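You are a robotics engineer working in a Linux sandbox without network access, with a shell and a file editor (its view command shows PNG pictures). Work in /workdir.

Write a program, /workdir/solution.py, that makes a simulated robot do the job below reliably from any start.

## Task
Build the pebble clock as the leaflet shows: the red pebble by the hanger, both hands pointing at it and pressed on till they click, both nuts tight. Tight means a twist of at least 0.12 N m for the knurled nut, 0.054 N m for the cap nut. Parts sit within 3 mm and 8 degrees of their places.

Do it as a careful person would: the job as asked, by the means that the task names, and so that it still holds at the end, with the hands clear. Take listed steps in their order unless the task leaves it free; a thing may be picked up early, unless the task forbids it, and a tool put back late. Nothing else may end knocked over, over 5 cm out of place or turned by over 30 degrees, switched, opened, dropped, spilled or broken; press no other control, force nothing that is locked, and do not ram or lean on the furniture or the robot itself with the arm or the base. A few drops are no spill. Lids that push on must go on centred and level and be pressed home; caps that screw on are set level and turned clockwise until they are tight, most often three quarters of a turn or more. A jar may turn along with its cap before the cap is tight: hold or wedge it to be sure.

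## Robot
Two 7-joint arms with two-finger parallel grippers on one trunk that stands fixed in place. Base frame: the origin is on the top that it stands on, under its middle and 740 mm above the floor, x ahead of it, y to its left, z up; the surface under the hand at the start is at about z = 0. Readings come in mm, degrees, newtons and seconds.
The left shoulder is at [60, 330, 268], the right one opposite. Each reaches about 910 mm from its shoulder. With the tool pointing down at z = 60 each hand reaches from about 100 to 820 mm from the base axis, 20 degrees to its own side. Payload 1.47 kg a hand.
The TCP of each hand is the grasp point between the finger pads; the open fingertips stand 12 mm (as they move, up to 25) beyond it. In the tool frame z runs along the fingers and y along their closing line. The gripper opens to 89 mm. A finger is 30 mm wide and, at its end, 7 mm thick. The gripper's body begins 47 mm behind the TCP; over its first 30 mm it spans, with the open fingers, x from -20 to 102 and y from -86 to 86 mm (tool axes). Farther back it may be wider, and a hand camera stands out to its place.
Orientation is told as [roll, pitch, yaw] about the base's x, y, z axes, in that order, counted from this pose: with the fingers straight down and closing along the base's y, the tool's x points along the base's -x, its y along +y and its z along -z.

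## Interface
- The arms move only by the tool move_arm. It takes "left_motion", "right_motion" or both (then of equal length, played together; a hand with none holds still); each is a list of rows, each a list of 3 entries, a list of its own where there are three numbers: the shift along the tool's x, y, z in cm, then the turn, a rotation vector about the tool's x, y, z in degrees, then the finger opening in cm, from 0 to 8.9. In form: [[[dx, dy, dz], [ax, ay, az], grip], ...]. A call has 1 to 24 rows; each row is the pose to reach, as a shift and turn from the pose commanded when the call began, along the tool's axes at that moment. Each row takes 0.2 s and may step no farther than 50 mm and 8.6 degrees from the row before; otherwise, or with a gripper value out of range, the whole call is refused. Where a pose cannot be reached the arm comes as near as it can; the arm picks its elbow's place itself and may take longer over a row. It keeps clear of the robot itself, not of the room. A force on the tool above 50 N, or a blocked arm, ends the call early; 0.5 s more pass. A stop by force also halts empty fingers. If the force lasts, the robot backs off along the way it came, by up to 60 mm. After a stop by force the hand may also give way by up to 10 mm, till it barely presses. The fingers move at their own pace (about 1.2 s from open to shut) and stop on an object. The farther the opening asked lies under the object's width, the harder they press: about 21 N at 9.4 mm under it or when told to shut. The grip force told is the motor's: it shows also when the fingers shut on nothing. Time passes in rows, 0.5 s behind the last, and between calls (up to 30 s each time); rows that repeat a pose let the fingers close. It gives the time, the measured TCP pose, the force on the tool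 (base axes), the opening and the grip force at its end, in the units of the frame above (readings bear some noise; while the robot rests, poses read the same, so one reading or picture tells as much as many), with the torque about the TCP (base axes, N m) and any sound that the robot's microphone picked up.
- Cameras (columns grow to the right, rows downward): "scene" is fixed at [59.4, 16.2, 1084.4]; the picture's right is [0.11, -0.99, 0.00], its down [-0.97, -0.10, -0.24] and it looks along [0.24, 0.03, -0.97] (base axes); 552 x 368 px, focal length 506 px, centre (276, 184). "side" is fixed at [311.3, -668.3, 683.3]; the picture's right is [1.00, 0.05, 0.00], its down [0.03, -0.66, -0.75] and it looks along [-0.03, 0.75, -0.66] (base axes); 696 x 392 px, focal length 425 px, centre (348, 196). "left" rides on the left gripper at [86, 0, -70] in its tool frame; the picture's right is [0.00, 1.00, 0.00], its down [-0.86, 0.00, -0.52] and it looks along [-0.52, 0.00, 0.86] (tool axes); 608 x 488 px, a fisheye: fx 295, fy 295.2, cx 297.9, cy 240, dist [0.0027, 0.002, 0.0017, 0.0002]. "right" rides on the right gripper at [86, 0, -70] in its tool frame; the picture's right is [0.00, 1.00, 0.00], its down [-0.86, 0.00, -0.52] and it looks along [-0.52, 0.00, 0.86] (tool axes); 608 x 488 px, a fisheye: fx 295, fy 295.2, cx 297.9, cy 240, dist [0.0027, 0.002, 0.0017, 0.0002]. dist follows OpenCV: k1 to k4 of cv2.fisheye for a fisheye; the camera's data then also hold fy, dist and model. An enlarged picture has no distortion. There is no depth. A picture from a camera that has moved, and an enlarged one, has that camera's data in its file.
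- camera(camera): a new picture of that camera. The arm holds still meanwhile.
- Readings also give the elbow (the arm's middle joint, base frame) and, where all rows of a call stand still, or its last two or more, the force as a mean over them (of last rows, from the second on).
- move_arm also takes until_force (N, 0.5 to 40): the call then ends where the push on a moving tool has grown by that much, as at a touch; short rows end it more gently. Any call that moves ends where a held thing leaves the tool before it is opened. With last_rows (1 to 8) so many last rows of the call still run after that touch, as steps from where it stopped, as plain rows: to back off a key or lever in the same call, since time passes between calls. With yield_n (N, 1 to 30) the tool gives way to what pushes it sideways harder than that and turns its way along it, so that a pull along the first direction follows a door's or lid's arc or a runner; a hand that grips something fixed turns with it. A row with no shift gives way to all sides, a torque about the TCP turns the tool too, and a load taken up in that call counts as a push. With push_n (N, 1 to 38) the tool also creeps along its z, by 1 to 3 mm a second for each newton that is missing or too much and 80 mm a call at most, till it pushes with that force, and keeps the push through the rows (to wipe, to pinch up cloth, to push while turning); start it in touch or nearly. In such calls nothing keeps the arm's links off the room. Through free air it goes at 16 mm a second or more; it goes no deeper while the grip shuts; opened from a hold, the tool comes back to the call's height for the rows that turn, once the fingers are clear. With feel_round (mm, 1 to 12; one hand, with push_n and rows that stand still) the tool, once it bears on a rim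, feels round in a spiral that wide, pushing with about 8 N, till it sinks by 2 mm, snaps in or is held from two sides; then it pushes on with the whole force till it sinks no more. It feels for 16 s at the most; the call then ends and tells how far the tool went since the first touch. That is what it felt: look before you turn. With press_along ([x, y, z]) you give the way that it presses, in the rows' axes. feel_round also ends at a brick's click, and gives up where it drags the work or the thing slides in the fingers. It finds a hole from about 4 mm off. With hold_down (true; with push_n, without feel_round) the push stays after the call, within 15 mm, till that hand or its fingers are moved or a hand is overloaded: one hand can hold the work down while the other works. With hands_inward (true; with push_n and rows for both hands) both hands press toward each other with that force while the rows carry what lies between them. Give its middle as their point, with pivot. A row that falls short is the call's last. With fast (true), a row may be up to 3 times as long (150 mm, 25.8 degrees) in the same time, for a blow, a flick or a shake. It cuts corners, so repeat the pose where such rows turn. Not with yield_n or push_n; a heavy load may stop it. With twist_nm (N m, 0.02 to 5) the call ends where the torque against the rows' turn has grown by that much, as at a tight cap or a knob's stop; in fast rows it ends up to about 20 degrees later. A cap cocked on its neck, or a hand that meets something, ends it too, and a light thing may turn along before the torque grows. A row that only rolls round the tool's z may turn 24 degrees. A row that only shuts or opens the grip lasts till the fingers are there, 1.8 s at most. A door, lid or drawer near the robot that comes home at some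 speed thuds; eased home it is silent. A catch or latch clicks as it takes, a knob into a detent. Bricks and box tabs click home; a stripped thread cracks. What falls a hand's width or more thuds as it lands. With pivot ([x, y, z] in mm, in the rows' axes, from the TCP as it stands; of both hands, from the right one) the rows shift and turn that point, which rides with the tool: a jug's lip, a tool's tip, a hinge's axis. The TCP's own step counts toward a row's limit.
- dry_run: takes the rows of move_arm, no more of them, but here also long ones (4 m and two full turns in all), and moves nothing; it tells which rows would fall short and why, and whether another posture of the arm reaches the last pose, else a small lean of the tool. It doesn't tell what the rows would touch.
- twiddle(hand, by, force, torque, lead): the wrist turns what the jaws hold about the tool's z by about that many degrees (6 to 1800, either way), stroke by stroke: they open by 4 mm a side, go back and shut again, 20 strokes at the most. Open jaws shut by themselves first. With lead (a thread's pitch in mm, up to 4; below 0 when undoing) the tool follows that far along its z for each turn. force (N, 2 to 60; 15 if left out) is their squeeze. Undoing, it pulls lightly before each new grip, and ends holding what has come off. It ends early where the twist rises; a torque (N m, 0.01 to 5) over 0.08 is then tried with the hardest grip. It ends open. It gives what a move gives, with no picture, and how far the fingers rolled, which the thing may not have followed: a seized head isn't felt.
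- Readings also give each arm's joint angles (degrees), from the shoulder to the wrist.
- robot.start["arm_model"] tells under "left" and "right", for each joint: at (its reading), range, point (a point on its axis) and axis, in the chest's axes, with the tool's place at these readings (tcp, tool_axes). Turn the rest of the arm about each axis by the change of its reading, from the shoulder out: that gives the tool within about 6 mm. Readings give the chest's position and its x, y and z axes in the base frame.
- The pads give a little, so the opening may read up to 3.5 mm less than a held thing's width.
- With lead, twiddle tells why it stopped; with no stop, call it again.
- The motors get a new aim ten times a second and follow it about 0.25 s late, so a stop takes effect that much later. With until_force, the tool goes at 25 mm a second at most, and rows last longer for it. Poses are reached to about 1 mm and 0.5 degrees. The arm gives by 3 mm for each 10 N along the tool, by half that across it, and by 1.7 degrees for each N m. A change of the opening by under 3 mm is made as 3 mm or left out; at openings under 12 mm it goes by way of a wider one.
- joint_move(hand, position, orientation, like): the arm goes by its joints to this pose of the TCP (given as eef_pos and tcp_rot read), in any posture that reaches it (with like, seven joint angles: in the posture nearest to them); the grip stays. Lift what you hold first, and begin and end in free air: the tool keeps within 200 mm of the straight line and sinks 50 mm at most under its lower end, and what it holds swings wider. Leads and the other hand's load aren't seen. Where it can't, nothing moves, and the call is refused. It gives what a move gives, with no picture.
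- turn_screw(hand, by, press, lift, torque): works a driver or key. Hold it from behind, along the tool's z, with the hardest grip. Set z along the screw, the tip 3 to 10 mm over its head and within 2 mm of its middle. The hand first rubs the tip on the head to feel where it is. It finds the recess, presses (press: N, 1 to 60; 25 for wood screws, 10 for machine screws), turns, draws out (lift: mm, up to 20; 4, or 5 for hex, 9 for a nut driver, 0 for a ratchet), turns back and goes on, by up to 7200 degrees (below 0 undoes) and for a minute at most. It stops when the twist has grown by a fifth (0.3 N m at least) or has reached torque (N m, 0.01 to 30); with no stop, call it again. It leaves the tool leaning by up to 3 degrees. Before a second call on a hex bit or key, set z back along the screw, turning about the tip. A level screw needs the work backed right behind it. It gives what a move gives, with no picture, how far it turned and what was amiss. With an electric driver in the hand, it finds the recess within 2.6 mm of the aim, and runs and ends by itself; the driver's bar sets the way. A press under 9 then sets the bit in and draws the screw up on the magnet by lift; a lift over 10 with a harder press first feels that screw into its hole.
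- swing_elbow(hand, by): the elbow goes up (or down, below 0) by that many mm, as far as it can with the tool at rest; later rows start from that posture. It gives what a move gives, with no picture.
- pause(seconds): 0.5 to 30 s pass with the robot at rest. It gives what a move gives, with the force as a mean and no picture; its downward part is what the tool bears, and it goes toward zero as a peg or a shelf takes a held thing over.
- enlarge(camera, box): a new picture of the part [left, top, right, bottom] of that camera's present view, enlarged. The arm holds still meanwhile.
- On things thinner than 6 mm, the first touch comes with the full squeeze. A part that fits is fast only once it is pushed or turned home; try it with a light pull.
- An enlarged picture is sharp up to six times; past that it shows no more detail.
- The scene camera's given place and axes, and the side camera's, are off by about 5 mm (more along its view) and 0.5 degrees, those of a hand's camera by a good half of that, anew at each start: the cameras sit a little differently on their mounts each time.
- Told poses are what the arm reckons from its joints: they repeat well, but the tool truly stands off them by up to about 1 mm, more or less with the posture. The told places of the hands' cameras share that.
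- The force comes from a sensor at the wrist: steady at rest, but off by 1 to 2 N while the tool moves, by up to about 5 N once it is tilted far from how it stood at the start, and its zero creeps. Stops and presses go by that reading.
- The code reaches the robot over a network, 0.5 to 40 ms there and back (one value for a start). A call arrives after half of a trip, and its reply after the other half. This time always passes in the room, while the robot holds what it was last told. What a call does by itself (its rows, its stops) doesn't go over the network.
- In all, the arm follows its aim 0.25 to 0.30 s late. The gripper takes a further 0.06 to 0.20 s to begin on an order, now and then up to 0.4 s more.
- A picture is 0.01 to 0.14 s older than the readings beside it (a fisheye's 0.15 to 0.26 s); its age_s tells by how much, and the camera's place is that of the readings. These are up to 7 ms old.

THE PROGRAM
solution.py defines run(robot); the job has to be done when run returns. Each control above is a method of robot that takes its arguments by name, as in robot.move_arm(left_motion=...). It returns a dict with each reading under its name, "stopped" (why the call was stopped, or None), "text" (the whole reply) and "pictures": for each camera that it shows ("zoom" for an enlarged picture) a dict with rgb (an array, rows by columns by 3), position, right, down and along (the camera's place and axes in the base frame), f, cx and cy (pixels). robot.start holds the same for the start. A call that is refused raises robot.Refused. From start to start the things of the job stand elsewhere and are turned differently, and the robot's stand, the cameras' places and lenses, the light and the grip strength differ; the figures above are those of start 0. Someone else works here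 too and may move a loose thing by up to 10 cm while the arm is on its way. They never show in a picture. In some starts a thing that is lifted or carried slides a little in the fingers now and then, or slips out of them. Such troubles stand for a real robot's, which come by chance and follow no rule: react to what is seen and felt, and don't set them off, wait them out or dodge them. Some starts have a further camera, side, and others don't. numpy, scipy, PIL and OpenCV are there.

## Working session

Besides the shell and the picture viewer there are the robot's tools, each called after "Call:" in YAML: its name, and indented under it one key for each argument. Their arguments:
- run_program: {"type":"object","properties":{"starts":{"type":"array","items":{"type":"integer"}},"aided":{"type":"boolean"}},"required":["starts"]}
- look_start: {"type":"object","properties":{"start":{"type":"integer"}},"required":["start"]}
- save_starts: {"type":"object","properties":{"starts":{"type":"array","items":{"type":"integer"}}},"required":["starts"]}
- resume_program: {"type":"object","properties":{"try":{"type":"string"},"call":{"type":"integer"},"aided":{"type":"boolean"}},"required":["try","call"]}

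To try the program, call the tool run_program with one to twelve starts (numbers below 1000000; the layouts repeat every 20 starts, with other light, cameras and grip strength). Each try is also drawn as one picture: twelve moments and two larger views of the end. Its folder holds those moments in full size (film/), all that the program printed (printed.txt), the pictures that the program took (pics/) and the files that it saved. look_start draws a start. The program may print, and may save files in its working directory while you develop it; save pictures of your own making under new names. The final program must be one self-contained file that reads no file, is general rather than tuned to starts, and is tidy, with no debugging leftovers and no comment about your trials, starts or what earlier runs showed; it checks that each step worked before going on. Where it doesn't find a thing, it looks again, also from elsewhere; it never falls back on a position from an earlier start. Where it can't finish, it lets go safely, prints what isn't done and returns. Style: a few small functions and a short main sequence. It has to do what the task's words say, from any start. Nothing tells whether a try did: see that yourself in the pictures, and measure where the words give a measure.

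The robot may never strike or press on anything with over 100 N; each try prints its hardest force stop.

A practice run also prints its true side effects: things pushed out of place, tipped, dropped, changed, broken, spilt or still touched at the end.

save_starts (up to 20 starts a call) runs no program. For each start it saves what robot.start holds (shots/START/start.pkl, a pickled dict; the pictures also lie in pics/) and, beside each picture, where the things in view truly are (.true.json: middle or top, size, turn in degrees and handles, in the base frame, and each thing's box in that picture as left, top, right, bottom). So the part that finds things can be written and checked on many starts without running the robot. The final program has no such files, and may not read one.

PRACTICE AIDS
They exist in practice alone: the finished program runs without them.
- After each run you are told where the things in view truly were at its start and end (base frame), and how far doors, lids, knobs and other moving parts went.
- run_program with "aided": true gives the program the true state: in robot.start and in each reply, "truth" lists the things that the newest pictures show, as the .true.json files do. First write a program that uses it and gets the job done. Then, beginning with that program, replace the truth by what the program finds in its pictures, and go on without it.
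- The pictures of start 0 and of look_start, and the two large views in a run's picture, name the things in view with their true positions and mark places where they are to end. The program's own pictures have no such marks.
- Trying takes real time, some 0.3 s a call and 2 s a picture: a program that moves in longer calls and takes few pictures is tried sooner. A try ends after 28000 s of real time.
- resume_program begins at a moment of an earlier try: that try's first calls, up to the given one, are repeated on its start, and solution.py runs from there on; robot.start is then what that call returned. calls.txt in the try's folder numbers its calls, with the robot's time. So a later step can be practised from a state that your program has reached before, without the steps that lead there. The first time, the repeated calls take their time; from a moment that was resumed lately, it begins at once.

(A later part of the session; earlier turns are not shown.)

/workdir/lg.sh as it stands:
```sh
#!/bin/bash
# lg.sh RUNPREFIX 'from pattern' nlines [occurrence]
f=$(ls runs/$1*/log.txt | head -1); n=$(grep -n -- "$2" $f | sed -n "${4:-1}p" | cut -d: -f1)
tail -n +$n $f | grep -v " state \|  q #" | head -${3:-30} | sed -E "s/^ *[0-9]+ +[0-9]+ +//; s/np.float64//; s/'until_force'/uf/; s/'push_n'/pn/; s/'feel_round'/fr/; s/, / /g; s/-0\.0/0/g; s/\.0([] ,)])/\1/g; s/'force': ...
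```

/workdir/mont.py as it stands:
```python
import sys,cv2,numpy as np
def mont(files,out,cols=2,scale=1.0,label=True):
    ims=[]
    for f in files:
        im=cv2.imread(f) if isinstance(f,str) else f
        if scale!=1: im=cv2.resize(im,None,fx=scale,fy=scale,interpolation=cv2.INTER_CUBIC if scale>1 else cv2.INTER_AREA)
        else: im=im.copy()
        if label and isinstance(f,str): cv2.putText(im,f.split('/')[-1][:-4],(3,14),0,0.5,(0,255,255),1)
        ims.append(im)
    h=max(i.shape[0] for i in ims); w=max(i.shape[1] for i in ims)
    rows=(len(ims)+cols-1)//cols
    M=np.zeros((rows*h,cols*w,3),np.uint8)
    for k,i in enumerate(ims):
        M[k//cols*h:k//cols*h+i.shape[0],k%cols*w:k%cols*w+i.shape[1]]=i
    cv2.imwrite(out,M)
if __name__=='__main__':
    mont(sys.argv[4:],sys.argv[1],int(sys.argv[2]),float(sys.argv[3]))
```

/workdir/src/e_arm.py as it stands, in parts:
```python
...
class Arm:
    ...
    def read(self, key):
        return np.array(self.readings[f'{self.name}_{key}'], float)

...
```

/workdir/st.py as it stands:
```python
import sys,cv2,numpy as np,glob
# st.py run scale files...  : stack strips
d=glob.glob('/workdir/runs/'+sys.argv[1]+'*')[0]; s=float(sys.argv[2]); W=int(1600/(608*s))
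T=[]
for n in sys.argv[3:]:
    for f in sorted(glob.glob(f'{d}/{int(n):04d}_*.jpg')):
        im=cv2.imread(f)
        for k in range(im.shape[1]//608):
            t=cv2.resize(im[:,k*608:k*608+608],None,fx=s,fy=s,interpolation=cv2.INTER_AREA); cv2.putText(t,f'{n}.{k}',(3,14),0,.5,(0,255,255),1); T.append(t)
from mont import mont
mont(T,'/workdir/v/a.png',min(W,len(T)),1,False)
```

Call:
run_program:
  starts: [3,0,2,7]
  aided: true

```text
start 3: the program ran to its end; ended at 4270 s after 894 calls; force stops 0; side effects: none; picture: runs/036_start3/film.png
truly, at the start (base frame, mm): clock dial middle [341.0, 68.0, 33.0], turned -95.0 degrees; pegged pebble middle [341.0, -223.0, 24.0], turned -157.0 degrees; pegged pebble middle [264.0, 366.0, 23.0], turned 85.0 degrees; pegged pebble middle [264.0, 310.0, 23.0], turned -155.0 degrees; pegged pebble middle [336.0, -282.0, 24.0], turned 9.0 degrees; pegged pebble middle [264.0, 254.0, 23.0], turned 43.0 degrees; pegged pebble middle [320.0, 366.0, 23.0], turned -129.0 degrees; pegged pebble middle [417.0, -111.0, 14.0], turned 42.0 degrees; pegged pebble middle [320.0, 310.0, 23.0], turned -136.0 degrees; pegged pebble middle [320.0, 254.0, 23.0], turned 129.0 degrees; pegged pebble middle [480.0, -230.0, 14.0], turned 42.0 degrees; pegged pebble middle [376.0, 366.0, 23.0], turned 177.0 degrees; pegged pebble middle [376.0, 310.0, 23.0], turned -177.0 degrees; knurled nut middle [281.0, -226.0, 18.0], turned 86.0 degrees; hour hand middle [227.0, -155.0, 13.0], turned -60.0 degrees; minute hand middle [244.0, -332.0, 13.0], turned -96.0 degrees
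truly, at the end (base frame, mm): clock dial middle [340.0, 67.0, 33.0], turned -95.0 degrees; pegged pebble middle [341.0, -222.0, 24.0], turned -157.0 degrees; pegged pebble middle [264.0, 366.0, 23.0], turned 85.0 degrees; pegged pebble middle [264.0, 310.0, 23.0], turned -155.0 degrees; pegged pebble middle [336.0, -282.0, 24.0], turned 9.0 degrees; pegged pebble middle [264.0, 254.0, 23.0], turned 43.0 degrees; pegged pebble middle [320.0, 366.0, 23.0], turned -129.0 degrees; pegged pebble middle [417.0, -111.0, 14.0], turned 42.0 degrees; pegged pebble middle [320.0, 310.0, 23.0], turned -136.0 degrees; pegged pebble middle [320.0, 254.0, 23.0], turned 129.0 degrees; pegged pebble middle [480.0, -230.0, 14.0], turned 42.0 degrees; pegged pebble middle [376.0, 366.0, 23.0], turned 177.0 degrees; pegged pebble middle [376.0, 310.0, 23.0], turned -177.0 degrees; knurled nut middle [326.0, 68.0, 38.0], turned -67.0 degrees; hour hand middle [227.0, -155.0, 13.0], turned -60.0 degrees; minute hand middle [244.0, -332.0, 13.0], turned -96.0 degrees
Looking again: the part slipped out of the fingers
Looking again: the knurled nut does not get tight
Looking again: the knurled nut does not get tight
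Looking again: the knurled nut does not get tight
Looking again: the knurled nut does not get tight
Looking again: the knurled nut does not get tight
Looking again: the knurled nut does not get tight
Looking again: the knurled nut does not get tight
Looking again: the knurled nut does not get tight
Looking again: the knurled nut does not get tight
Looking again: the knurled nut does not get tight
Looking again: the knurled nut does not get tight
Looking again: the knurled nut does not get tight
Looking again: the knurled nut does not get tight
Not done: knurled nut, red pebble, grey pebble, grey pebble, black pebble, grey pebble, grey pebble, black pebble, grey pebble, grey pebble, black peb
2264  4269 end

start 0: the program ran to its end; ended at 3301 s after 1555 calls; force stops 0; side effects: none; picture: runs/036_start0/film.png
truly, at the start (base frame, mm): clock dial middle [315.0, 71.0, 33.0], turned -95.0 degrees; pegged pebble middle [360.0, -212.0, 24.0], turned -168.0 degrees; pegged pebble middle [264.0, 366.0, 23.0], turned 85.0 degrees; pegged pebble middle [264.0, 310.0, 23.0], turned -155.0 degrees; pegged pebble middle [300.0, -285.0, 17.0], turned 76.0 degrees; pegged pebble middle [264.0, 254.0, 23.0], turned 43.0 degrees; pegged pebble middle [320.0, 366.0, 23.0], turned -129.0 degrees; pegged pebble middle [402.0, -136.0, 14.0], turned -154.0 degrees; pegged pebble middle [320.0, 310.0, 23.0], turned -136.0 degrees; pegged pebble middle [320.0, 254.0, 23.0], turned 129.0 degrees; pegged pebble middle [399.0, -284.0, 24.0], turned -113.0 degrees; pegged pebble middle [376.0, 366.0, 23.0], turned 177.0 degrees; pegged pebble middle [376.0, 310.0, 23.0], turned -177.0 degrees; knurled nut middle [300.0, -203.0, 18.0], turned 74.0 degrees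; hour hand middle [229.0, -96.0, 5.0], turned -125.0 degrees; minute hand middle [214.0, -297.0, 15.0], turned -55.0 degrees
truly, at the end (base frame, mm): clock dial middle [314.0, 70.0, 33.0], turned -95.0 degrees; pegged pebble middle [367.0, 66.0, 38.0], turned 179.0 degrees; pegged pebble middle [328.0, 9.0, 37.0], turned -49.0 degrees; pegged pebble middle [430.0, 446.0, 9.0], turned 4.0 degrees; pegged pebble middle [293.0, 3.0, 38.0], turned 9.0 degrees; pegged pebble middle [262.0, 14.0, 37.0], turned 44.0 degrees; pegged pebble middle [361.0, 100.0, 37.0], turned -125.0 degrees; pegged pebble middle [305.0, 138.0, 38.0], turned -125.0 degrees; pegged pebble middle [271.0, 132.0, 37.0], turned -137.0 degrees; pegged pebble middle [355.0, 32.0, 37.0], turned 128.0 degrees; pegged pebble middle [233.0, 77.0, 38.0], turned -128.0 degrees; pegged pebble middle [376.0, 367.0, 23.0], turned 177.0 degrees; pegged pebble middle [376.0, 311.0, 23.0], turned -177.0 degrees; knurled nut middle [300.0, 71.0, 38.0], turned 77.0 degrees; hour hand middle [229.0, -96.0, 5.0], turned -125.0 degrees; minute hand middle [214.0, -297.0, 15.0], turned -55.0 degrees
Looking again: the grey pebble is not on its seat
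Looking again: the grey pebble is not on its seat
Not done: grey pebble, grey pebble, grey pebble, hour hand, minute hand, cap nut
1932  3301 end

start 2: the program ran to its end; ended at 2336 s after 1035 calls; force stops 0; side effects: none; picture: runs/036_start2/film.png
truly, at the start (base frame, mm): clock dial middle [237.0, 38.0, 33.0], turned -82.0 degrees; pegged pebble middle [300.0, -200.0, 24.0], turned -152.0 degrees; pegged pebble middle [217.0, 367.0, 23.0], turned 85.0 degrees; pegged pebble middle [216.0, 311.0, 23.0], turned -156.0 degrees; pegged pebble middle [300.0, -260.0, 24.0], turned 14.0 degrees; pegged pebble middle [216.0, 255.0, 23.0], turned 42.0 degrees; pegged pebble middle [273.0, 366.0, 23.0], turned -130.0 degrees; pegged pebble middle [321.0, -154.0, 22.0], turned -167.0 degrees; pegged pebble middle [272.0, 310.0, 23.0], turned -137.0 degrees; pegged pebble middle [272.0, 254.0, 23.0], turned 128.0 degrees; pegged pebble middle [430.0, -248.0, 14.0], turned -26.0 degrees; pegged pebble middle [329.0, 366.0, 23.0], turned 176.0 degrees; pegged pebble middle [328.0, 310.0, 23.0], turned -178.0 degrees; knurled nut middle [240.0, -208.0, 18.0], turned 90.0 degrees; hour hand middle [185.0, -123.0, 6.0], turned -2.0 degrees; minute hand middle [184.0, -389.0, 5.0], turned 136.0 degrees
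truly, at the end (base frame, mm): clock dial middle [241.0, 42.0, 33.0], turned -82.0 degrees; pegged pebble middle [294.0, 49.0, 38.0], turned -152.0 degrees; pegged pebble middle [163.0, 66.0, 37.0], turned -178.0 degrees; pegged pebble middle [239.0, 105.0, 45.0], turned -10.0 degrees; pegged pebble middle [236.0, -28.0, 38.0], turned 28.0 degrees; pegged pebble middle [289.0, 13.0, 37.0], turned 48.0 degrees; pegged pebble middle [279.0, 82.0, 37.0], turned -158.0 degrees; pegged pebble middle [217.0, 108.0, 38.0], turned -146.0 degrees; pegged pebble middle [185.0, 93.0, 37.0], turned -136.0 degrees; pegged pebble middle [201.0, -23.0, 37.0], turned 133.0 degrees; pegged pebble middle [158.0, 31.0, 38.0], turned -56.0 degrees; pegged pebble middle [173.0, -1.0, 37.0], turned 100.0 degrees; pegged pebble middle [268.0, -13.0, 37.0], turned -149.0 degrees; knurled nut middle [226.0, 40.0, 38.0], turned 110.0 degrees; hour hand middle [185.0, -123.0, 6.0], turned -2.0 degrees; minute hand middle [184.0, -389.0, 5.0], turned 136.0 degrees
Looking again: the part slipped out of the fingers
Looking again: the knurled nut is not in the fingers
Looking again: the knurled nut does not get tight
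Looking again: the part slipped out of the fingers
Looking again: the part slipped out of the fingers
Looking again: the part slipped out of the fingers
Looking again: the part slipped out of the fingers
Looking again: the part slipped out of the fingers
Looking again: the grey pebble is not in the fingers
Looking again: there is no way to take the grey pebble
Looking again: there is no way to take the grey pebble
Looking again: there is no way to take the grey pebble
Looking again: there is no way to take the grey pebble
Looking again: there is no way to take the grey pebble
Not done: grey pebble, hour hand, minute hand, cap nut
1461  2335 end

start 7: the program ran to its end; ended at 1025 s after 439 calls; force stops 0; side effects: clock pebble0 is still touched; picture: runs/036_start7/film.png
truly, at the start (base frame, mm): clock dial middle [281.0, -6.0, 33.0], turned -10.0 degrees; pegged pebble middle [287.0, -149.0, 11.0], turned 21.0 degrees; pegged pebble middle [214.0, 316.0, 23.0], turned 85.0 degrees; pegged pebble middle [214.0, 260.0, 23.0], turned -155.0 degrees; pegged pebble middle [299.0, -310.0, 24.0], turned 14.0 degrees; pegged pebble middle [214.0, 204.0, 23.0], turned 43.0 degrees; pegged pebble middle [270.0, 316.0, 23.0], turned -129.0 degrees; pegged pebble middle [413.0, -211.0, 14.0], turned 98.0 degrees; pegged pebble middle [270.0, 260.0, 23.0], turned -136.0 degrees; pegged pebble middle [270.0, 204.0, 23.0], turned 129.0 degrees; pegged pebble middle [411.0, -320.0, 14.0], turned -143.0 degrees; pegged pebble middle [326.0, 316.0, 23.0], turned 177.0 degrees; pegged pebble middle [326.0, 260.0, 23.0], turned -177.0 degrees; knurled nut middle [240.0, -258.0, 18.0], turned 90.0 degrees; hour hand middle [169.0, -209.0, 13.0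], turned -65.0 degrees; minute hand middle [62.0, -188.0, 5.0], turned -48.0 degrees
truly, at the end (base frame, mm): clock dial middle [281.0, -4.0, 33.0], turned -10.0 degrees; pegged pebble middle [464.0, -302.0, 310.0], turned 119.0 degrees; pegged pebble middle [214.0, 316.0, 23.0], turned 85.0 degrees; pegged pebble middle [214.0, 260.0, 23.0], turned -155.0 degrees; pegged pebble middle [299.0, -310.0, 24.0], turned 14.0 degrees; pegged pebble middle [214.0, 204.0, 23.0], turned 43.0 degrees; pegged pebble middle [270.0, 316.0, 23.0], turned -129.0 degrees; pegged pebble middle [413.0, -211.0, 14.0], turned 98.0 degrees; pegged pebble middle [270.0, 260.0, 23.0], turned -136.0 degrees; pegged pebble middle [270.0, 204.0, 23.0], turned 129.0 degrees; pegged pebble middle [411.0, -320.0, 14.0], turned -143.0 degrees; pegged pebble middle [326.0, 316.0, 23.0], turned 177.0 degrees; pegged pebble middle [326.0, 260.0, 23.0], turned -177.0 degrees; knurled nut middle [278.0, -19.0, 38.0], turned 103.0 degrees; hour hand middle [169.0, -209.0, 13.0], turned -65.0 degrees; minute hand middle [62.0, -188.0, 5.0], turned -48.0 degrees
Looking again: the red pebble is no longer where it was
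Looking again: row 1 steps farther than a row can; nothing moved
Looking again: the right arm did not get where it should
Looking again: row 1 steps farther than a row can; nothing moved
Looking again: row 1 steps farther than a row can; nothing moved
Looking again: the right arm did not get where it should
Looking again: the right arm did not get where it should
Looking again: the right arm did not get where it should
Looking again: the right arm did not get where it should
Looking again: the right arm did not get where it should
Looking again: the right arm did not get where it should
Looking again: the right arm did not get where it should
Looking again: the right arm did not get where it should
Looking again: the right arm did not get where it should
Traceback (most recent call last):
```

```bash
cd /workdir; ./lg.sh 036_start3 "PLAN" 52
```

```text
PLAN knurle [281.4 -225.6 18.9] t0 h86 r yaw -29 lean 0 roll 0 off 0 depth 2 w 20.1 -> [0 0] [327 69 61] yaw -29 tip 0 t0 short 0 cost [31.9] 2.0s
inspect #183 knurle [281.4 -225.6 18.9] t0 h86 n 73 sc 0.79 fill 0.92 OK ('d' [0.6 0.2 0] [0 0 0]) | true d[1 0.6 1] t0 y86.0
#188 r 3 {uf: 4} [281.9 -226.2 41.7] [0 0 -29] F [-0.2 0.3 0.1] g28.8/0 [z18 t0 y86]
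#189 r 1 {} [281.9 -226.2 41.7] [0 0 -29] F [-0.1 0.2 0.1] g19.2/24 [z18 t0 y84]
#190 r 2 {uf: 6} [282.3 -225.4 55.8] [0 0 -29] F [-0.1 0.1 -0.2] g19.2/24 [z32 t0 y84]
#192 r 14 {} [324.2 -137 99.6] [0 0 -29] F [-0.1 0.3 -0.3] g9.6/0 [z18 t90 y150] STOP5 the held thing left the tool
Looking again: the part slipped out of the fingers
strays 4 loose 15 fitted 0
locate brass [292 -206 17] 3 r [('knu' 0.67 0.62) ('cap' 0.59 0.31)] -> knurle [292.3 -207.2 18.5] t90 h60 | true d[0.3 0.8 0.5] t90 y150 11s
PLAN knurle [292.3 -207.2 18.5] t90 h60 r yaw -120 lean -35 roll 0 off 10 depth 4.5 w 20.1 -> None [528 -327 29] yaw -120 tip 10 t45 short 0.4 cost [inf 42.7] 1.2s
inspect #227 knurle [292.3 -207.2 18.5] t90 h60 n 56 sc 0.74 fill 0.95 OK ('d' [0.1 -0.6 0.1] [0 0 -1]) | true d[0.4 0.2 0.6] t90 y150.0
#232 r 3 {uf: 4} [294.3 -205 41] [0 -35 -120] F [-0.2 0.3 0.2] g28.8/0 [z18 t90 y150]
#233 r 1 {} [294.3 -205 41] [0 -35 -120] F [-0.3 0.2 0.3] g19.2/26 [z18 t90 y150]
#234 r 2 {uf: 6} [293.5 -204.7 54.6] [0 -35 -120] F [0.2 0.6 -0.2] g19.2/26 [z32 t89 y149]
#236 r 2 {uf: 3} [528.2 -326.7 29.8] [0 10 -120] F [-0.2 0 0.6] g19.2/26 [z10 t131 y-152] STOP2 touch
#237 r 1 {} [528.1 -326.7 29.7] [0 10 -120] F [-0.1 0.1 0.2] g28.4/0 [z4 t180 y-142]
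locate brass [535 -315 11] 3 r [('knu' 0.8 0.75) ('cap' 0.56 0.27)] -> knurle [532.6 -319.8 5] t0 h98 | true d[0.6 0.2 1] t180 y-142 9s
PLAN knurle [532.6 -319.8 5] t0 h98 r yaw -262 lean 0 roll 0 off 0 depth 2 w 20.2 -> [0 0] [326 69 61] yaw -262 tip 0 t0 short 0 cost [18.7] 2.7s
inspect #247 knurle [532.6 -319.8 5] t0 h98 n 73 sc 0.83 fill 0.93 OK ('d' [-0.5 0.4 0] [0 0 0]) | true d[0.1 0.6 1] t180 y-142.0
#252 r 3 {uf: 4} [531.5 -319.7 28.2] [0 0 98] F [0 0.3 0.1] g29.2/0 [z4 t180 y-142]
#253 r 1 {} [531.6 -319.6 28.2] [0 0 98] F [-0.1 0.1 0.2] g19.6/23 [z4 t180 y-150]
#254 r 2 {uf: 6} [532.8 -319.6 41.4] [0 0 98] F [0 0.1 -0.2] g19.6/23 [z17 t180 y-150]
dial [327 69.5 0] 355.4 ('true' [326.6 69.3] -5)
inspect #257 knurle [326.1 70.2 77.8] t0 h98 n 26 sc 0.85 fill 0.98 OK ('d' [-0.2 -0.1 0] [0 2 -1]) | true d[0.1 1.3 0.8] t180 y-150.0
#259 r 8 {uf: 2} [320.5 68.3 94.7] [0 0 98] F [0 0.4 0.2] g19.6/24 [z71 t180 y-150] STOP4 touch
gauge [0.1 -0.7 1]
#265 r 22 {uf: 2.5} [326.4 68.1 70.9] [0 0 98] F [0 0.5 0.1] g19.6/24 [z47 t180 y-150]
#266 r 9 {uf: 2.5} [326.4 68.6 70.1] [0 0 98] F [-0.5 0.7 -0.2] g19.6/24 [z46 t180 y-150] STOP5 touch
#267 r 5 {pn: 4} [326.5 68.7 63.2] [0 0 98] F [-0.2 0.2 0.4] g19.6/24 [z39 t180 y-150]
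#268 r 0 {'by': (482.7) } [326.3 68.8 63.3] [0 0 156] F [-0.2 0.3 0.1] g29.6/0 [z38 t180 y88] fingers rolled: 483 strokes: 4
#269 r 0 {'by': (511.5) } [326.4 68.8 63.2] [1 0 -176] F [0 0.4 0.1] g29.6/0 [z38 t180 y-62] fingers rolled: 512 strokes: 5
#270 r 0 {'by': (482.7) } [325.5 68.9 63.8] [-1 0 61] F [-0.2 0.2 0.4] g29.6/0 [z38 t180 y173] fingers rolled: 483 strokes: 4
#271 r 0 {'by': (655.5) } [325.7 69.5 66] [0 1 125] F [-0.1 0.4 0] g30.0/0 [z38 t180 y-123] fingers rolled: 656 strokes: 5
#272 r 0 {'by': (1289.1) } [327 71.2 67.7] [1 0 -115] F [0.3 0.8 0.4] g6.0/28 [z38 t180 y-176] fingers rolled: 60 strokes: 1 stopped: the grip shut on nothing
#273 r 0 {'by': (1778.7) } [326.1 69.4 67.9] [-1 1 73] F [-0.1 0.8 0.3] g12.8/0 [z38 t180 y-156] fingers rolled: 533 strokes: 10
#274 r 0 {'by': (1800) } [325.1 68.5 67.7] [0 2 154] F [-0.4 0.5 0.4] g12.8/0 [z38 t180 y-119] fingers rolled: 639 strokes: 10
Looking again: the knurled nut does not get tight
#275 r 1 {} [325.1 68.5 67.7] [0 2 154] F [-0.4 0.4 0.4] g12.8/0 [z38 t180 y-119]
strays 1 loose 15 fitted 0
locate brass [326 68 38] 3 l [('knu' 0.72 0.7) ('cap' 0.64 0.32)] -> knurle [325.7 67.3 38.3] t0 h-165 | true d[-0.3 0.3 0.3] t180 y-119 12s
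dial [326.2 67.9 0] 355.2 ('true' [325.6 68.3] -5)
#319 l 4 {uf: 2.5} [326.2 68.1 60.9] [0 0 0] F [0.5 0.2 -0.7] g29.6/0 [z38 t180 y-119]
#320 l 1 {} [326.3 68.1 60.9] [0 0 0] F [0.4 -0.3 -0.7] g19.6/25 [z38 t180 y-111]
#321 l 5 {pn: 4} [326.5 67.9 60.8] [0 0 0] F [0 0.4 1.9] g19.6/25 [z38 t180 y-111]
#322 l 0 {'by': (203.97) } [325.6 68.6 61.5] [0 0 156] F [0.4 -0.2 -0.4] g30.8/0 [z38 t180 y44] fingers rolled: 204 strokes: 3
#323 l 0 {'by': (405.57) } [326.1 68.2 61.8] [-1 0 110] F [0.4 -0.6 -0.7] g30.8/0 [z38 t180 y-3] fingers rolled: 406 strokes: 4
#324 l 0 {'by': (491.97) } [326.2 67.7 62] [0 1 158] F [0.6 -0.1 -0.4] g29.6/0 [z38 t180 y-134] fingers rolled: 492 strokes: 5
#325 l 0 {'by': (549.57) } [326.1 68.5 62.3] [0 1 148] F [0.7 -0.2 -0.5] g29.6/0 [z38 t180 y36] fingers rolled: 550 strokes: 5
#326 l 0 {'by': (635.97) } [325.8 67.8 62.5] [-1 0 52] F [0.4 -0.9 -1] g29.6/0 [z38 t180 y119] fingers rolled: 636 strokes: 5
#327 l 0 {'by': (693.57) } [325.2 67.5 63.8] [-1 0 79] F [0.4 -0.3 -0.5] g29.6/0 [z38 t180 y147] fingers rolled: 694 strokes: 5
#328 l 0 {'by': (1067.97) } [325.7 67.9 64.4] [-1 0 -21] F [-0.1 -0.8 -0.8] g29.6/0 [z38 t180 y-134] fingers rolled: 1000 strokes: 7
Looking again: the knurled nut does not get tight
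```

```bash
cd /workdir && W=170 ./lg.sh 036_start2 "PLAN" 400 | grep -B5 "Looking" | grep -v "^--" | head -75; python3 st.py 036_start3 0.6 183 227 247 257
```

```text
inspect #185 knurle [239.3 -209.1 18.3] t0 h-150 n 73 sc 0.78 fill 0.92 OK ('d' [0.5 1.1 0.1] [0 0 0]) | true d[-0.2 0.1 0.4] t0 y90.0
#190 l 3 {uf: 4} [240.2 -208.1 41.1] [0 0 119] F [-0.4 0.1 -0.1] g29.2/0 [z18 t0 y90]
#191 l 1 {} [240.2 -208.1 41.1] [0 0 119] F [-0.1 0.2 0] g19.6/23 [z18 t0 y96]
#192 l 2 {uf: 6} [239.6 -207.8 54.8] [0 0 119] F [0 0.2 -0.6] g19.6/23 [z32 t0 y96]
#194 l 12 {} [239.9 -76.4 99.5] [0 0 119] F [-0.1 0.1 -0.7] g10.4/0 [z12 t0 y96] STOP6 the held thing left the tool
Looking again: the part slipped out of the fingers
locate brass [241 -146 17] 3 r [('knu' 0.77 0.69) ('cap' 0.6 0.3)] -> knurle [242.1 -146.4 12.4] t0 h20 | true d[-0.9 -1.4 0.4] t0 y96 11s
PLAN knurle [242.1 -146.4 12.4] t0 h20 r yaw -239 lean 0 roll 0 off 0 depth 2 w 20.1 -> [0 0] [222 35 61] yaw -239 tip 0 t0 short 0 cost [28.4] 2.5s
inspect #224 knurle [242.1 -146.4 12.4] t0 h20 n 70 sc 0.76 fill 0.90 OK ('d' [-0.7 -0.2 0.1] [0 0 0]) | true d[-1.5 -1.6 0.5] t0 y96.0
#229 r 3 {uf: 4} [241.8 -146.5 35] [0 0 120] F [-0.3 -0.8 0.3] g28.8/0 [z12 t0 y96]
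#230 r 1 {} [241.8 -146.4 35] [0 0 120] F [-0.2 -1 0.5] g10.1/0 [z12 t0 y96]
Looking again: the knurled nut is not in the fingers
#295 l 0 {'by': (1234.95) } [224.2 36 67.1] [0 0 96] F [0 0 0.1] g5.9/28 [z38 t0 y180] fingers rolled: 180 strokes: 2 stopped: the grip shut on nothing
#296 l 0 {'by': (1800) } [225.2 38.3 67.6] [-1 0 41] F [0 0.4 -0.1] g12.8/0 [z38 t0 y-161] fingers rolled: 733 strokes: 7 stopped: it turns too hard or the strokes slip a
#297 l 0 {'by': (1800) } [225.1 37.7 67.8] [1 0 -89] F [-0.1 0.3 0] g12.8/0 [z38 t0 y-154] fingers rolled: 490 strokes: 10
#298 l 0 {'by': (1800) } [227 39.3 69.2] [0 0 -90] F [0 0.2 -0.1] g12.8/0 [z38 t0 y-151] fingers rolled: 1080 strokes: 7
#299 l 0 {'by': (1800) } [226.8 39.8 69.6] [0 0 -80] F [-0.1 0.4 -0.2] g12.8/0 [z38 t0 y-152] fingers rolled: 890 strokes: 6
Looking again: the knurled nut does not get tight
inspect #551 grey p [216.5 366.5 28.9] t0 h85 n 72 sc 0.77 fill 0.95 OK ('d' [0.1 -0.5 0.1] [0 0 0]) | true d[-0.4 0 0.1] t0 y85.0
#556 l 3 {uf: 4} [219.6 367 51.5] [0 -35 -159] F [-0.5 0.5 -0.2] g30.4/0 
#557 l 1 {} [219.6 367 51.4] [0 -35 -159] F [-0.5 0.5 -0.3] g21.6/22 
#558 l 2 {uf: 6} [219.6 367.4 65.6] [0 -35 -160] F [-0.7 0.7 -0.6] g21.6/23 
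#559 l 14 {} [272 287.2 113] [0 -35 -171] F [-0.7 0.2 -0.5] g12.4/0  STOP6 the held thing left the tool
Looking again: the part slipped out of the fingers
inspect #593 grey p [240.5 292.6 29.3] t86 h65 n 67 sc 0.85 fill 0.98 OK ('d' [-0.4 -0.1 0] [0 0 0]) | true d[-0.4 -0.8 -0.1] t87 y-27.0
#598 l 3 {uf: 4} [255.5 296.9 49.1] [0 -10 -159] F [-0.5 0.3 -0.4] g28.8/0 
#599 l 1 {} [255.5 296.9 49.1] [0 -10 -159] F [-0.5 0.3 -0.5] g19.3/23 
#600 l 2 {uf: 6} [256.5 296.6 64.5] [0 -10 -160] F [-0.1 0.5 -0.7] g19.3/23 
#602 l 14 {} [349.2 331.7 107.2] [0 4 -149] F [0 0.4 -0.8] g9.5/0  STOP5 the held thing left the tool
Looking again: the part slipped out of the fingers
PLAN grey p [215.7 310.6 29.3] t0 h-156 l yaw -212 lean -35 roll 0 off 10 depth 4.5 w 21.9 -> [34 -59] [266 -18 65] yaw 43 tip 35 t0 short 0 cost [35.3] 4.2s
inspect #686 grey p [215.7 310.6 29.3] t0 h-156 n 69 sc 0.83 fill 0.98 OK ('d' [0.8 -1 0.1] [0 0 0]) | true d[0.5 -1.4 0.5] t0 y-156.0
#691 l 3 {uf: 4} [219.9 308.5 51.2] [0 -35 148] F [-0.5 0.3 -0.9] g29.5/0 
#692 l 1 {} [220.3 308.4 51.6] [0 -35 149] F [-1 0.4 1.8] g20.9/22 
#693 l 2 {uf: 6} [218.6 308.6 65.2] [0 -35 147] F [-0.8 0.3 -0.5] g8.8/0  STOP2 the held thing left the tool
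Looking again: the part slipped out of the fingers
PLAN grey p [213.2 311.1 29.1] t0 h-169 l yaw -228 lean -35 roll 0 off 10 depth 4.5 w 22 -> [34 59] [256 102 65] yaw -198 tip 35 t0 short 0 cost [35.3] 4.0s
inspect #778 grey p [213.2 311.1 29.1] t0 h-169 n 72 sc 0.82 fill 0.99 OK ('d' [0.6 -0.4 0.1] [0 0 0]) | true d[-0.1 -1.3 0.4] t0 y-169.0
#783 l 3 {uf: 4} [216.6 309.1 51.7] [0 -35 132] F [-0.4 0.5 -0.9] g29.5/0 
#784 l 1 {} [217.5 308.7 53.2] [0 -35 132] F [-0.5 -0.2 2.1] g20.0/27 
#785 l 2 {uf: 6} [215.7 309 63.8] [0 -35 132] F [-0.7 0.3 -0.8] g9.2/0  STOP2 the held thing left the tool
Looking again: the part slipped out of the fingers
inspect #835 grey p [251.8 102.7 93] t0 h-169 n 33 sc 0.72 fill 0.99 OK ('d' [1.6 0.1 0] [0 0 1]) | true d[2.1 -0.7 1.2] t4 y-171.0
#840 l 12 {uf: 2.5} [253.1 101.9 77.6] [0 -35 165] F [-0.6 0.5 -0.2] g18.4/20  STOP4 touch
#841 l 5 {pn: 4} [253.7 101.5 77.3] [0 -35 164] F [0.3 1.2 2.4] g18.4/28 
#842 l 10 {uf: 2.5} [253.7 101.6 77.4] [0 -35 164] F [-0.7 0.9 0.5] g18.4/28  STOP2 touch
#843 l 5 {pn: 8 fr: 2.5} [247.6 102.2 77] [0 -36 165] F [-0.8 0.4 -0.8] g11.2/0  the left : [-6.2 0.6 -0.5] STOP5 the held thing left the tool
Looking again: the part slipped out of the fingers
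locate dark [239 108 43] 3 l [('bla' 0.63 0.29) ('gre' 0.86 0.34) ('hou' 0 0.27)] -> grey p [237.7 109.2 44.7] t65 h117 | true d[-0.9 -0.6 0.2] t65 y47 13s
PLAN grey p [237.7 109.2 44.7] t65 h117 l yaw -198 lean 0 roll 0 off -12.5 depth 0 w 21.3 -> None [461 414 35] yaw -198 tip 10 t58 short 0 cost [inf 51.5] 2.4s
inspect #877 grey p [237.7 109.2 44.7] t65 h117 n 77 sc 0.69 fill 0.99 OK ('d' [-0.1 0 0] [0 0 -2]) | true d[-1.2 -0.7 0.2] t65 y47.0
#882 l 2 {uf: 4} [249 104.2 70] [0 0 161] F [-0.3 0.3 -0.9] g29.5/0 
#883 l 1 {} [250.5 103.9 73.2] [0 0 162] F [-0.3 2.4 6.4] g15.7/17 
Looking again: the grey pebble is not in the fingers
#884 l 1 {uf: 4} [250.4 104 77.3] [0 0 162] F [-0.8 2.8 6.1] g9.2/1  STOP1 touch
#885 l 1 {} [249.6 103.6 75.7] [0 0 162] F [0.1 1.8 2.6] g10.1/1 
strays 4 loose 3 fitted 12
locate dark [333 524 9] 5 l [('bla' 0 0.05) ('gre' 0 0.05) ('hou' 0 0.08)] -> None  27s
locate dark [239 110 43] 3 l [('bla' 0.56 0.27) ('gre' 0.77 0.27) ('hou' 0 0.3)] -> grey p [237.7 110.7 43.4] t104 h98 | true d[-0.5 0 -0.2] t103 y-10 10s
Looking again: there is no way to take the grey pebble
strays 0 loose 4 fitted 12
Looking again: there is no way to take the grey pebble
strays 0 loose 4 fitted 12
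Looking again: there is no way to take the grey pebble
strays 0 loose 4 fitted 12
Looking again: there is no way to take the grey pebble
strays 0 loose 4 fitted 12
Looking again: there is no way to take the grey pebble
```

View /workdir/v/a.png

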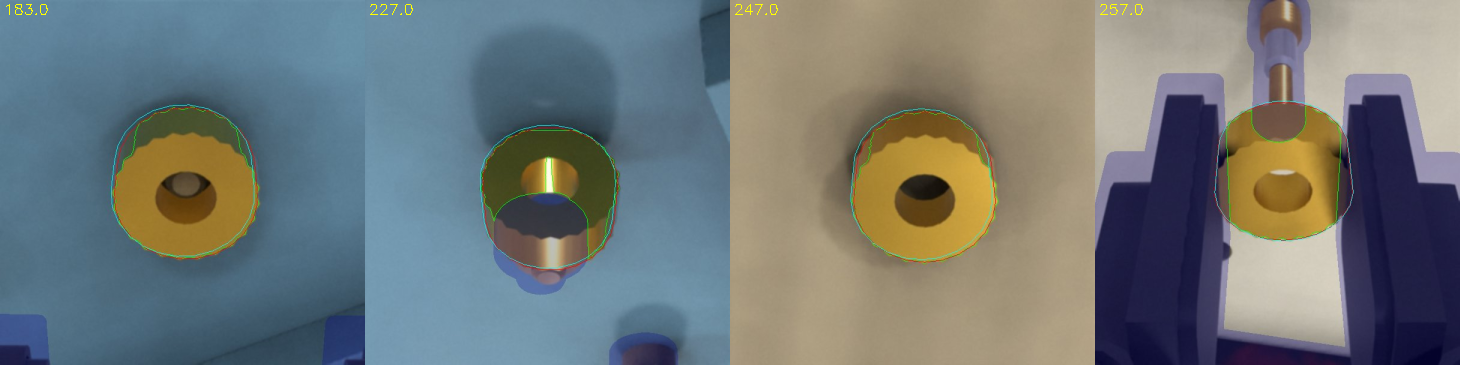

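```bash
cd /workdir && W=200 ./lg.sh 036_start2 "#230 " 46 | tail -n +3; W=170 ./lg.sh 036_start0 "gauge" 8;  W=170 ./lg.sh 036_start7 "gauge" 8
```

```text
#231 r 1 {} [241.8 -146.4 35] [0 0 120] F [-0.1 -0.9 0.3] g10.1/0 [z12 t0 y96]
strays 3 loose 15 fitted 0
locate brass [190 -172 17] 3 r [('knu' 0.8 0.66) ('cap' 0.51 0.26)] -> knurle [190.6 -172.5 12.7] t0 h-86 | true d[-0.4 -1.5 0.7] t0 y96 11s
PLAN knurle [190.6 -172.5 12.7] t0 h-86 l yaw -183 lean 0 roll -0 off 0 depth 2 w 20 -> [0 0] [222 35 61] yaw -183 tip 0 t0 short 0 cost [30.2] 2.6s
inspect #270 knurle [190.6 -172.5 12.7] t0 h-86 n 72 sc 0.77 fill 0.92 OK ('d' [0.6 1.1 0.1] [0 0 2]) | true d[0.2 -0.4 0.7] t0 y96.0
#273 l 3 {uf: 4} [190.8 -171.2 35.4] [0 0 177] F [-0.3 0.6 0] g28.8/0 [z12 t0 y96]
#274 l 1 {} [190.7 -171.1 35.4] [0 0 177] F [-0.4 0.5 0.1] g20.9/28 [z12 t0 y96]
#275 l 2 {uf: 6} [191.6 -171.5 49.4] [0 0 177] F [0.2 0.2 -0.6] g20.9/28 [z26 t0 y96]
dial [222.5 36 0] 8.1 ('true' [222.6 36] 8)
inspect #279 knurle [222.3 35.5 78.4] t0 h-84 n 31 sc 0.81 fill 0.97 OK ('d' [-0.2 0.4 0] [0 2 0]) | true d[0.1 0.2 0.4] t0 y96.0
#284 l 8 {uf: 2} [222.5 29.4 93.9] [0 0 177] F [0 0.2 -0.2] g20.9/28 [z71 t0 y97] STOP5 touch
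gauge [0.5 0 0.7]
#290 l 22 {uf: 2.5} [222.8 36.1 71.1] [0 0 177] F [0 0.2 -0.5] g20.9/27 [z48 t0 y97]
#291 l 9 {uf: 2.5} [222.4 36.4 69] [0 0 177] F [-0.3 0.2 -0.1] g19.6/25 [z46 t0 y110] STOP3 touch
#292 l 5 {pn: 4} [222.4 36.4 68.9] [0 0 177] F [-0.8 1.6 2.9] g19.6/25 [z46 t0 y110]
#293 l 0 {'by': (1800) } [222.8 37.1 66.8] [1 0 -83] F [0.1 0.4 -0.7] g29.5/0 [z42 t0 y30] fingers rolled: 1160 strokes: 7
#294 l 0 {'by': (1753.35) } [223.1 37.4 65] [0 0 -84] F [-0.1 0.2 0] g29.5/0 [z38 t0 y-151] fingers rolled: 900 strokes: 6
#295 l 0 {'by': (1234.95) } [224.2 36 67.1] [0 0 96] F [0 0 0.1] g5.9/28 [z38 t0 y180] fingers rolled: 180 strokes: 2 stopped: the grip shut on nothing
#296 l 0 {'by': (1800) } [225.2 38.3 67.6] [-1 0 41] F [0 0.4 -0.1] g12.8/0 [z38 t0 y-161] fingers rolled: 733 strokes: 7 stopped: it turns too hard or the strokes slip at about 0.09 N m
#297 l 0 {'by': (1800) } [225.1 37.7 67.8] [1 0 -89] F [-0.1 0.3 0] g12.8/0 [z38 t0 y-154] fingers rolled: 490 strokes: 10
#298 l 0 {'by': (1800) } [227 39.3 69.2] [0 0 -90] F [0 0.2 -0.1] g12.8/0 [z38 t0 y-151] fingers rolled: 1080 strokes: 7
#299 l 0 {'by': (1800) } [226.8 39.8 69.6] [0 0 -80] F [-0.1 0.4 -0.2] g12.8/0 [z38 t0 y-152] fingers rolled: 890 strokes: 6
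Looking again: the knurled nut does not get tight
#300 l 1 {} [226.8 39.8 69.6] [0 0 -80] F [-0.1 0.2 -0.2] g12.8/0 [z38 t0 y-152]
strays 1 loose 15 fitted 0
locate brass [226 39 38] 3 l [('knu' 0.69 0.59) ('cap' 0.6 0.31)] -> knurle [226.1 39.5 38.5] t0 h-17 | true d[0.1 -0.5 0.5] t0 y-152 11s
dial [226.2 39.3 0] 7.6 ('true' [226.6 40] 8)
#343 l 5 {uf: 2.5} [226.3 39.6 61.5] [0 0 0] F [-0.1 0.5 -0.2] g29.5/0 [z38 t0 y-152]
#344 l 1 {} [226.3 40 61.4] [0 0 0] F [-0.1 2 -0.1] g19.6/26 [z38 t0 y-157]
#345 l 5 {pn: 4} [226.3 39.9 61.4] [0 0 0] F [-0.4 5.2 4.1] g19.6/26 [z38 t0 y-157]
#346 l 0 {'by': (381.37) } [226.2 40 61.6] [0 0 131] F [-0.2 0.1 -0.3] g29.5/0 [z38 t0 y110] fingers rolled: 99 strokes: 3 stopped: the twist at the wrist rose to the torque asked for
#347 l 1 {} [226.2 40 61.6] [0 0 131] F [-0.4 0.1 -0.2] g29.5/0 [z38 t0 y110]
dial [225.9 39.9 0] 7.6 ('true' [226.6 40] 8)
inspect #350 knurle [225.9 39.9 38] t0 h-17 n 64 sc 0.83 fill 0.93 OK ('d' [0.1 -0.1 0.4] [0 0 6]) | true d[0 -0.2 0.4] t0 y110.0
FITTED knurle [226 39.8 38.4] t0 h-10 1
PLAN red pe [299.2 -201 29.2] t0 h-151 r yaw -184 lean -10 roll 0 off 7 depth 6 w 23.5 -> [68 0] [290 49 63] yaw -184 tip 10 t0 short 0.1 cost [19.5] 2.7s
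inspect #355 red pe [299.2 -201 29.2] t0 h-151 n 82 sc 0.90 fill 0.98 OK ('d' [0.2 -0.3 -0.1] [0 0 -1]) | true d[-0.5 -1.3 0.6] t0 y-152.0
#360 r 3 {uf: 4} [296.2 -201.2 48.6] [0 -10 176] F [-0.4 -0.6 0.6] g32.8/0 
#361 r 1 {} [296.1 -201.1 48.5] [0 -10 176] F [-0.2 -0.7 0.6] g22.9/27 
#362 r 2 {uf: 6} [296.3 -201 63] [0 -10 176] F [-0.4 -0.3 0.1] g22.9/27 
dial [225.5 38.8 0] 7.7 ('true' [226.6 40] 8)
inspect #365 red pe [291.2 48.8 93.8] t0 h-152 n 39 sc 0.84 fill 0.98 OK ('d' [0 0.8 0] [0 2 3]) | true d[-0.7 -0.9 0.3] t1 y-152.0
#370 r 12 {uf: 2.5} [291.3 49.1 71.3] [0 -12 177] F [-0.4 -0.4 0.1] g22.9/28  STOP6 touch
#371 r 5 {pn: 4} [291.1 48.9 63.3] [0 -12 177] F [-1.1 -0.6 0.3] g22.9/28 
gauge [-0.5 0.1 0.6]
#207 r 22 {uf: 2.5} [301.1 71.9 70] [0 0 -17] F [0.7 -0.2 0.1] g20.8/21 [z47 t0 y75]
#208 r 9 {uf: 2.5} [300.5 71.9 69.4] [0 0 -17] F [1.3 -0.1 0.6] g20.8/21 [z46 t0 y77] STOP4 touch
#209 r 5 {pn: 4} [300.4 71.9 69.3] [0 0 -17] F [1.6 -1.3 4.2] g20.8/21 [z46 t0 y77]
#210 r 0 {'by': (1800) } [299.9 70.8 66.1] [0 0 43] F [0.1 -0.4 0.3] g31.9/0 [z42 t0 y-25] fingers rolled: 1200 strokes: 7
#211 r 0 {'by': (1490.7) } [300.2 70.8 63.4] [1 0 43] F [0.2 0 0.2] g30.0/0 [z38 t0 y156] fingers rolled: 900 strokes: 6
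#212 r 0 {'by': (713.1) } [299.8 70.4 63.3] [0 -1 -173] F [0 -0.5 0] g30.0/0 [z38 t0 y77] fingers rolled: 182 strokes: 4 stopped: the twist at the wrist rose to the torqu
#213 r 1 {} [299.8 70.4 63.3] [0 -1 -173] F [-0.3 -0.1 0.1] g30.0/0 [z38 t0 y77]
gauge [1 -0.2 1.3]
#210 l 22 {uf: 2.5} [279.1 -19.2 79.3] [0 0 170] F [0.2 -0.2 -0.2] g20.3/28 [z56 t1 y92] STOP18 touch
#211 l 5 {pn: 4} [278.7 -19.5 70.6] [0 0 170] F [0 0 -0.5] g19.5/26 [z47 t1 y103]
#212 l 9 {uf: 2.5} [278.7 -19.2 69.4] [0 0 170] F [0 0.3 0] g19.5/26 [z46 t0 y103] STOP3 touch
#213 l 5 {pn: 4} [278.7 -19.3 69.4] [0 0 169] F [-0.7 1.2 2.4] g19.5/26 [z46 t0 y103]
#214 l 0 {'by': (1800) } [278.4 -18.7 66.2] [-1 0 -41] F [0.2 0.2 0] g29.6/0 [z42 t0 y72] fingers rolled: 1110 strokes: 7
#215 l 0 {'by': (1551.75) } [278.1 -18.1 62.1] [-1 1 35] F [0.4 -0.1 0] g29.6/0 [z38 t0 y103] fingers rolled: 1045 strokes: 8 stopped: the twist at the wrist rose to the 
#216 l 1 {} [278.2 -18.1 62.1] [-1 1 35] F [0.4 -0.1 0.1] g29.6/0 [z38 t0 y103]
```

```bash
cd /workdir && cat > gs.py <<'EOF'
import re,sys,glob
for f in sorted(glob.glob('runs/%s*/log.txt'%sys.argv[1])):
    L=open(f).read().split('\n'); idx=[i for i,l in enumerate(L) if ' PLAN ' in l]+[len(L)]
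    for a,b in zip(idx,idx[1:]):
        m=re.search(r'PLAN (\w+).*?\[(.*?)\] t(\d+) h\S+ (\w) yaw \S+ lean (\S+) roll (\S+) off (\S+) depth (\S+) w (\S+) -> (\S+).*tip (\S+) t(\d+) short (\S+) cost (\[.*\])',L[a])
        blk=L[a:b]; g=[x for l in blk for x in re.findall(r' g(\d+\.\d)/[12]\d',l)]
        bad=[l[15:45] for l in blk if l.startswith('Looking')]
        ins=[re.search(r'true (.*)',l) for l in blk if 'inspect' in l]
        row=(f[5:16],m[1],'t'+m[3],m[4],'lean',m[5],'off',m[7],'dep',m[8],'w',m[9],'rest t'+m[12] if m[10]=='None' else 'seat',m[14],g and (g[0],g[-1]),bad[:1] or '')
        if len(sys.argv)<3 or eval(sys.argv[2]): print(*row)
EOF
python3 gs.py '0[23]6' "m[1] in('grey','black','red') and (float(m[5])!=0 or float(m[7])!=0 or bad)" | cut -c1-150 | awk '!s[$2$3$6$8$10$13$14$NF]++' | head -50
```

```text
026_start12 black t0 r lean 0 off -10.0 dep 7.2 w 26.1 seat [11.2] ('25.1', '25.1') 
026_start12 grey t0 l lean -20 off 12.5 dep 6.0 w 20.7 seat [31.0] ('20.5', '20.5') 
026_start12 grey t0 l lean -35 off 10.0 dep 4.5 w 22.5 seat [29.9] ('22.0', '22.0') 
026_start12 grey t0 l lean -35 off 10.0 dep 4.5 w 21.2 seat [33.5] ('20.9', '20.5') 
026_start14 black t0 r lean 0 off 10.0 dep 6.0 w 23.1 seat [6.9] ('22.1', '22.1') 
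026_start14 black t0 r lean 0 off -7.0 dep 7.2 w 26.1 seat [8.2] ('25.1', '25.1') 
026_start14 grey t0 l lean -20 off 10.0 dep 6.0 w 22.5 seat [29.9] ('22.1', '22.1') 
026_start14 grey t0 l lean -20 off 10.0 dep 6.0 w 20.7 seat [23.2] ('20.5', '20.5') 
026_start14 grey t0 l lean -28 off 10.0 dep 4.5 w 22.5 seat [31.3] ('22.1', '22.1') 
036_start0/ black t67 r lean -35 off 12.5 dep 4.5 w 22.8 rest t67 [inf, 42.3] ('22.8', '22.8') 
036_start0/ black t68 r lean 10 off 10.0 dep 6.0 w 25.4 seat [49.3] ('24.8', '24.8') 
036_start0/ grey t0 l lean -20 off 7.0 dep 4.5 w 22.8 seat [27.2] ('22.1', '22.1') 
036_start0/ grey t0 l lean -10 off 7.0 dep 6.0 w 21.4 seat [18.0] ('21.6', '21.1') 
036_start0/ grey t0 l lean 0 off 0.0 dep 7.2 w 21.2 seat [17.0] ('20.8', '19.9') ['the grey pebble is not on its ']
036_start0/ grey t0 l lean -28 off 10.0 dep 4.5 w 22.8 seat [32.2] ('21.6', '21.6') 
036_start0/ grey t0 l lean -35 off 10.0 dep 4.5 w 21.3 seat [33.1] ('20.8', '19.9') ['the grey pebble is not on its ']
036_start0/ grey t94 l lean -35 off 12.5 dep 3.2 w 21.1 rest t60 [inf, 43.3] ('20.4', '19.9') 
036_start0/ grey t86 l lean 0 off 3.5 dep 6.0 w 21.4 rest t58 [inf, 12.5] ('21.1', '21.1') 
036_start0/ grey t92 l lean -10 off 7.0 dep 4.5 w 21.7 rest t68 [inf, 22.8] ('21.1', '21.1') 
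036_start0/ grey t84 l lean -10 off 3.5 dep 4.5 w 22.1 rest t59 [inf, 24.2] ('21.6', '21.6') 
036_start0/ grey t83 l lean 0 off 3.5 dep 6.0 w 22.2 rest t63 [inf, 9.9] ('21.6', '21.6') 
036_start0/ grey t84 l lean -20 off 7.0 dep 3.2 w 22.2 rest t69 [inf, 25.2] ('21.6', '21.6') 
036_start0/ grey t80 l lean 0 off 3.5 dep 7.2 w 22.2 rest t60 [inf, 13.2] ('21.6', '21.6') 
036_start0/ grey t92 l lean -10 off 7.0 dep 3.2 w 21.7 rest t68 [inf, 32.2] ('21.1', '21.1') 
036_start0/ grey t95 l lean -28 off 10.0 dep 3.2 w 22.1 rest t89 [inf, 50.6] ('21.6', '21.6') 
036_start0/ grey t91 l lean -20 off 7.0 dep 3.2 w 22.2 rest t76 [inf, 33.8] ('21.6', '21.6') 
036_start0/ grey t91 l lean 0 off 7.0 dep 4.5 w 21.8 rest t58 [inf, 12.5] ('21.1', '21.1') 
036_start0/ grey t93 l lean -20 off 7.0 dep 3.2 w 22.8 rest t78 [inf, 31.2] ('21.6', '21.6') 
036_start0/ grey t91 l lean 0 off 3.5 dep 4.5 w 22.2 rest t63 [inf, 14.9] ('21.6', '21.6') 
036_start0/ grey t92 l lean -10 off 0.0 dep 2.0 w 21.8 rest t68 [inf, 32.1] ('21.1', '21.1') 
036_start0/ grey t88 l lean 0 off 3.5 dep 6.0 w 21.4 rest t60 [inf, 11.5] ('21.1', '21.1') 
036_start0/ grey t89 l lean -10 off 0.0 dep 3.2 w 21.4 rest t64 [inf, 25.0] ('21.6', '21.6') 
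036_start0/ grey t93 l lean -28 off 7.0 dep 2.0 w 22.2 rest t86 [inf, 43.5] ('21.6', '21.6') 
036_start0/ grey t97 l lean 0 off 7.0 dep 4.5 w 21.8 rest t63 [inf, 12.8] ('21.1', '21.1') 
036_start0/ grey t93 l lean -20 off 7.0 dep 3.2 w 22.0 rest t78 [inf, 43.1] ('21.1', '21.1') 
036_start0/ grey t92 l lean -35 off 7.0 dep 1.5 w 22.0 rest t92 [inf, 58.1] ('21.1', '21.1') 
036_start0/ grey t96 l lean 0 off 7.0 dep 4.5 w 21.8 rest t62 [inf, 12.2] ('21.1', '21.1') 
036_start0/ grey t114 l lean 10 off 7.0 dep 1.5 w 22.0 rest t70 [inf, 30.7] ('21.1', '21.1') 
036_start0/ grey t91 l lean -20 off 7.0 dep 3.2 w 21.3 rest t77 [inf, 43.3] ('21.1', '21.1') 
036_start0/ grey t91 l lean -35 off 7.0 dep 1.5 w 21.2 rest t91 [inf, 63.9] ('20.8', '20.8') 
036_start0/ grey t92 l lean 0 off 7.0 dep 6.0 w 21.7 rest t59 [inf, 15.2] ('21.1', '21.1') 
036_start0/ grey t91 l lean -20 off 3.5 dep 2.0 w 22.1 rest t77 [inf, 42.6] ('21.1', '21.1') 
036_start0/ grey t93 l lean 0 off 7.0 dep 4.5 w 21.7 rest t59 [inf, 14.2] ('21.1', '21.1') 
036_start0/ grey t81 l lean -20 off 3.5 dep 3.2 w 21.4 rest t66 [inf, 28.2] ('21.6', '21.6') 
036_start0/ grey t82 l lean 0 off 3.5 dep 6.0 w 22.2 rest t62 [inf, 11.6] ('21.6', '21.6') 
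036_start0/ grey t94 l lean -10 off 0.0 dep 3.2 w 22.2 rest t69 [inf, 33.1] ('21.6', '21.6') 
036_start0/ grey t90 l lean -20 off 7.0 dep 3.2 w 22.2 rest t75 [inf, 33.2] ('21.6', '21.6') 
036_start0/ grey t81 l lean -35 off 7.0 dep 2.0 w 22.1 rest t81 [inf, 47.3] ('21.1', '21.1') 
036_start0/ grey t95 l lean 0 off 3.5 dep 4.5 w 22.2 rest t60 [inf, 12.6] ('21.6', '21.6') 
036_start0/ grey t92 l lean 10 off 12.5 dep 1.5 w 22.1 rest t59 [inf, 47.5] ('21.6', '21.6') 
```

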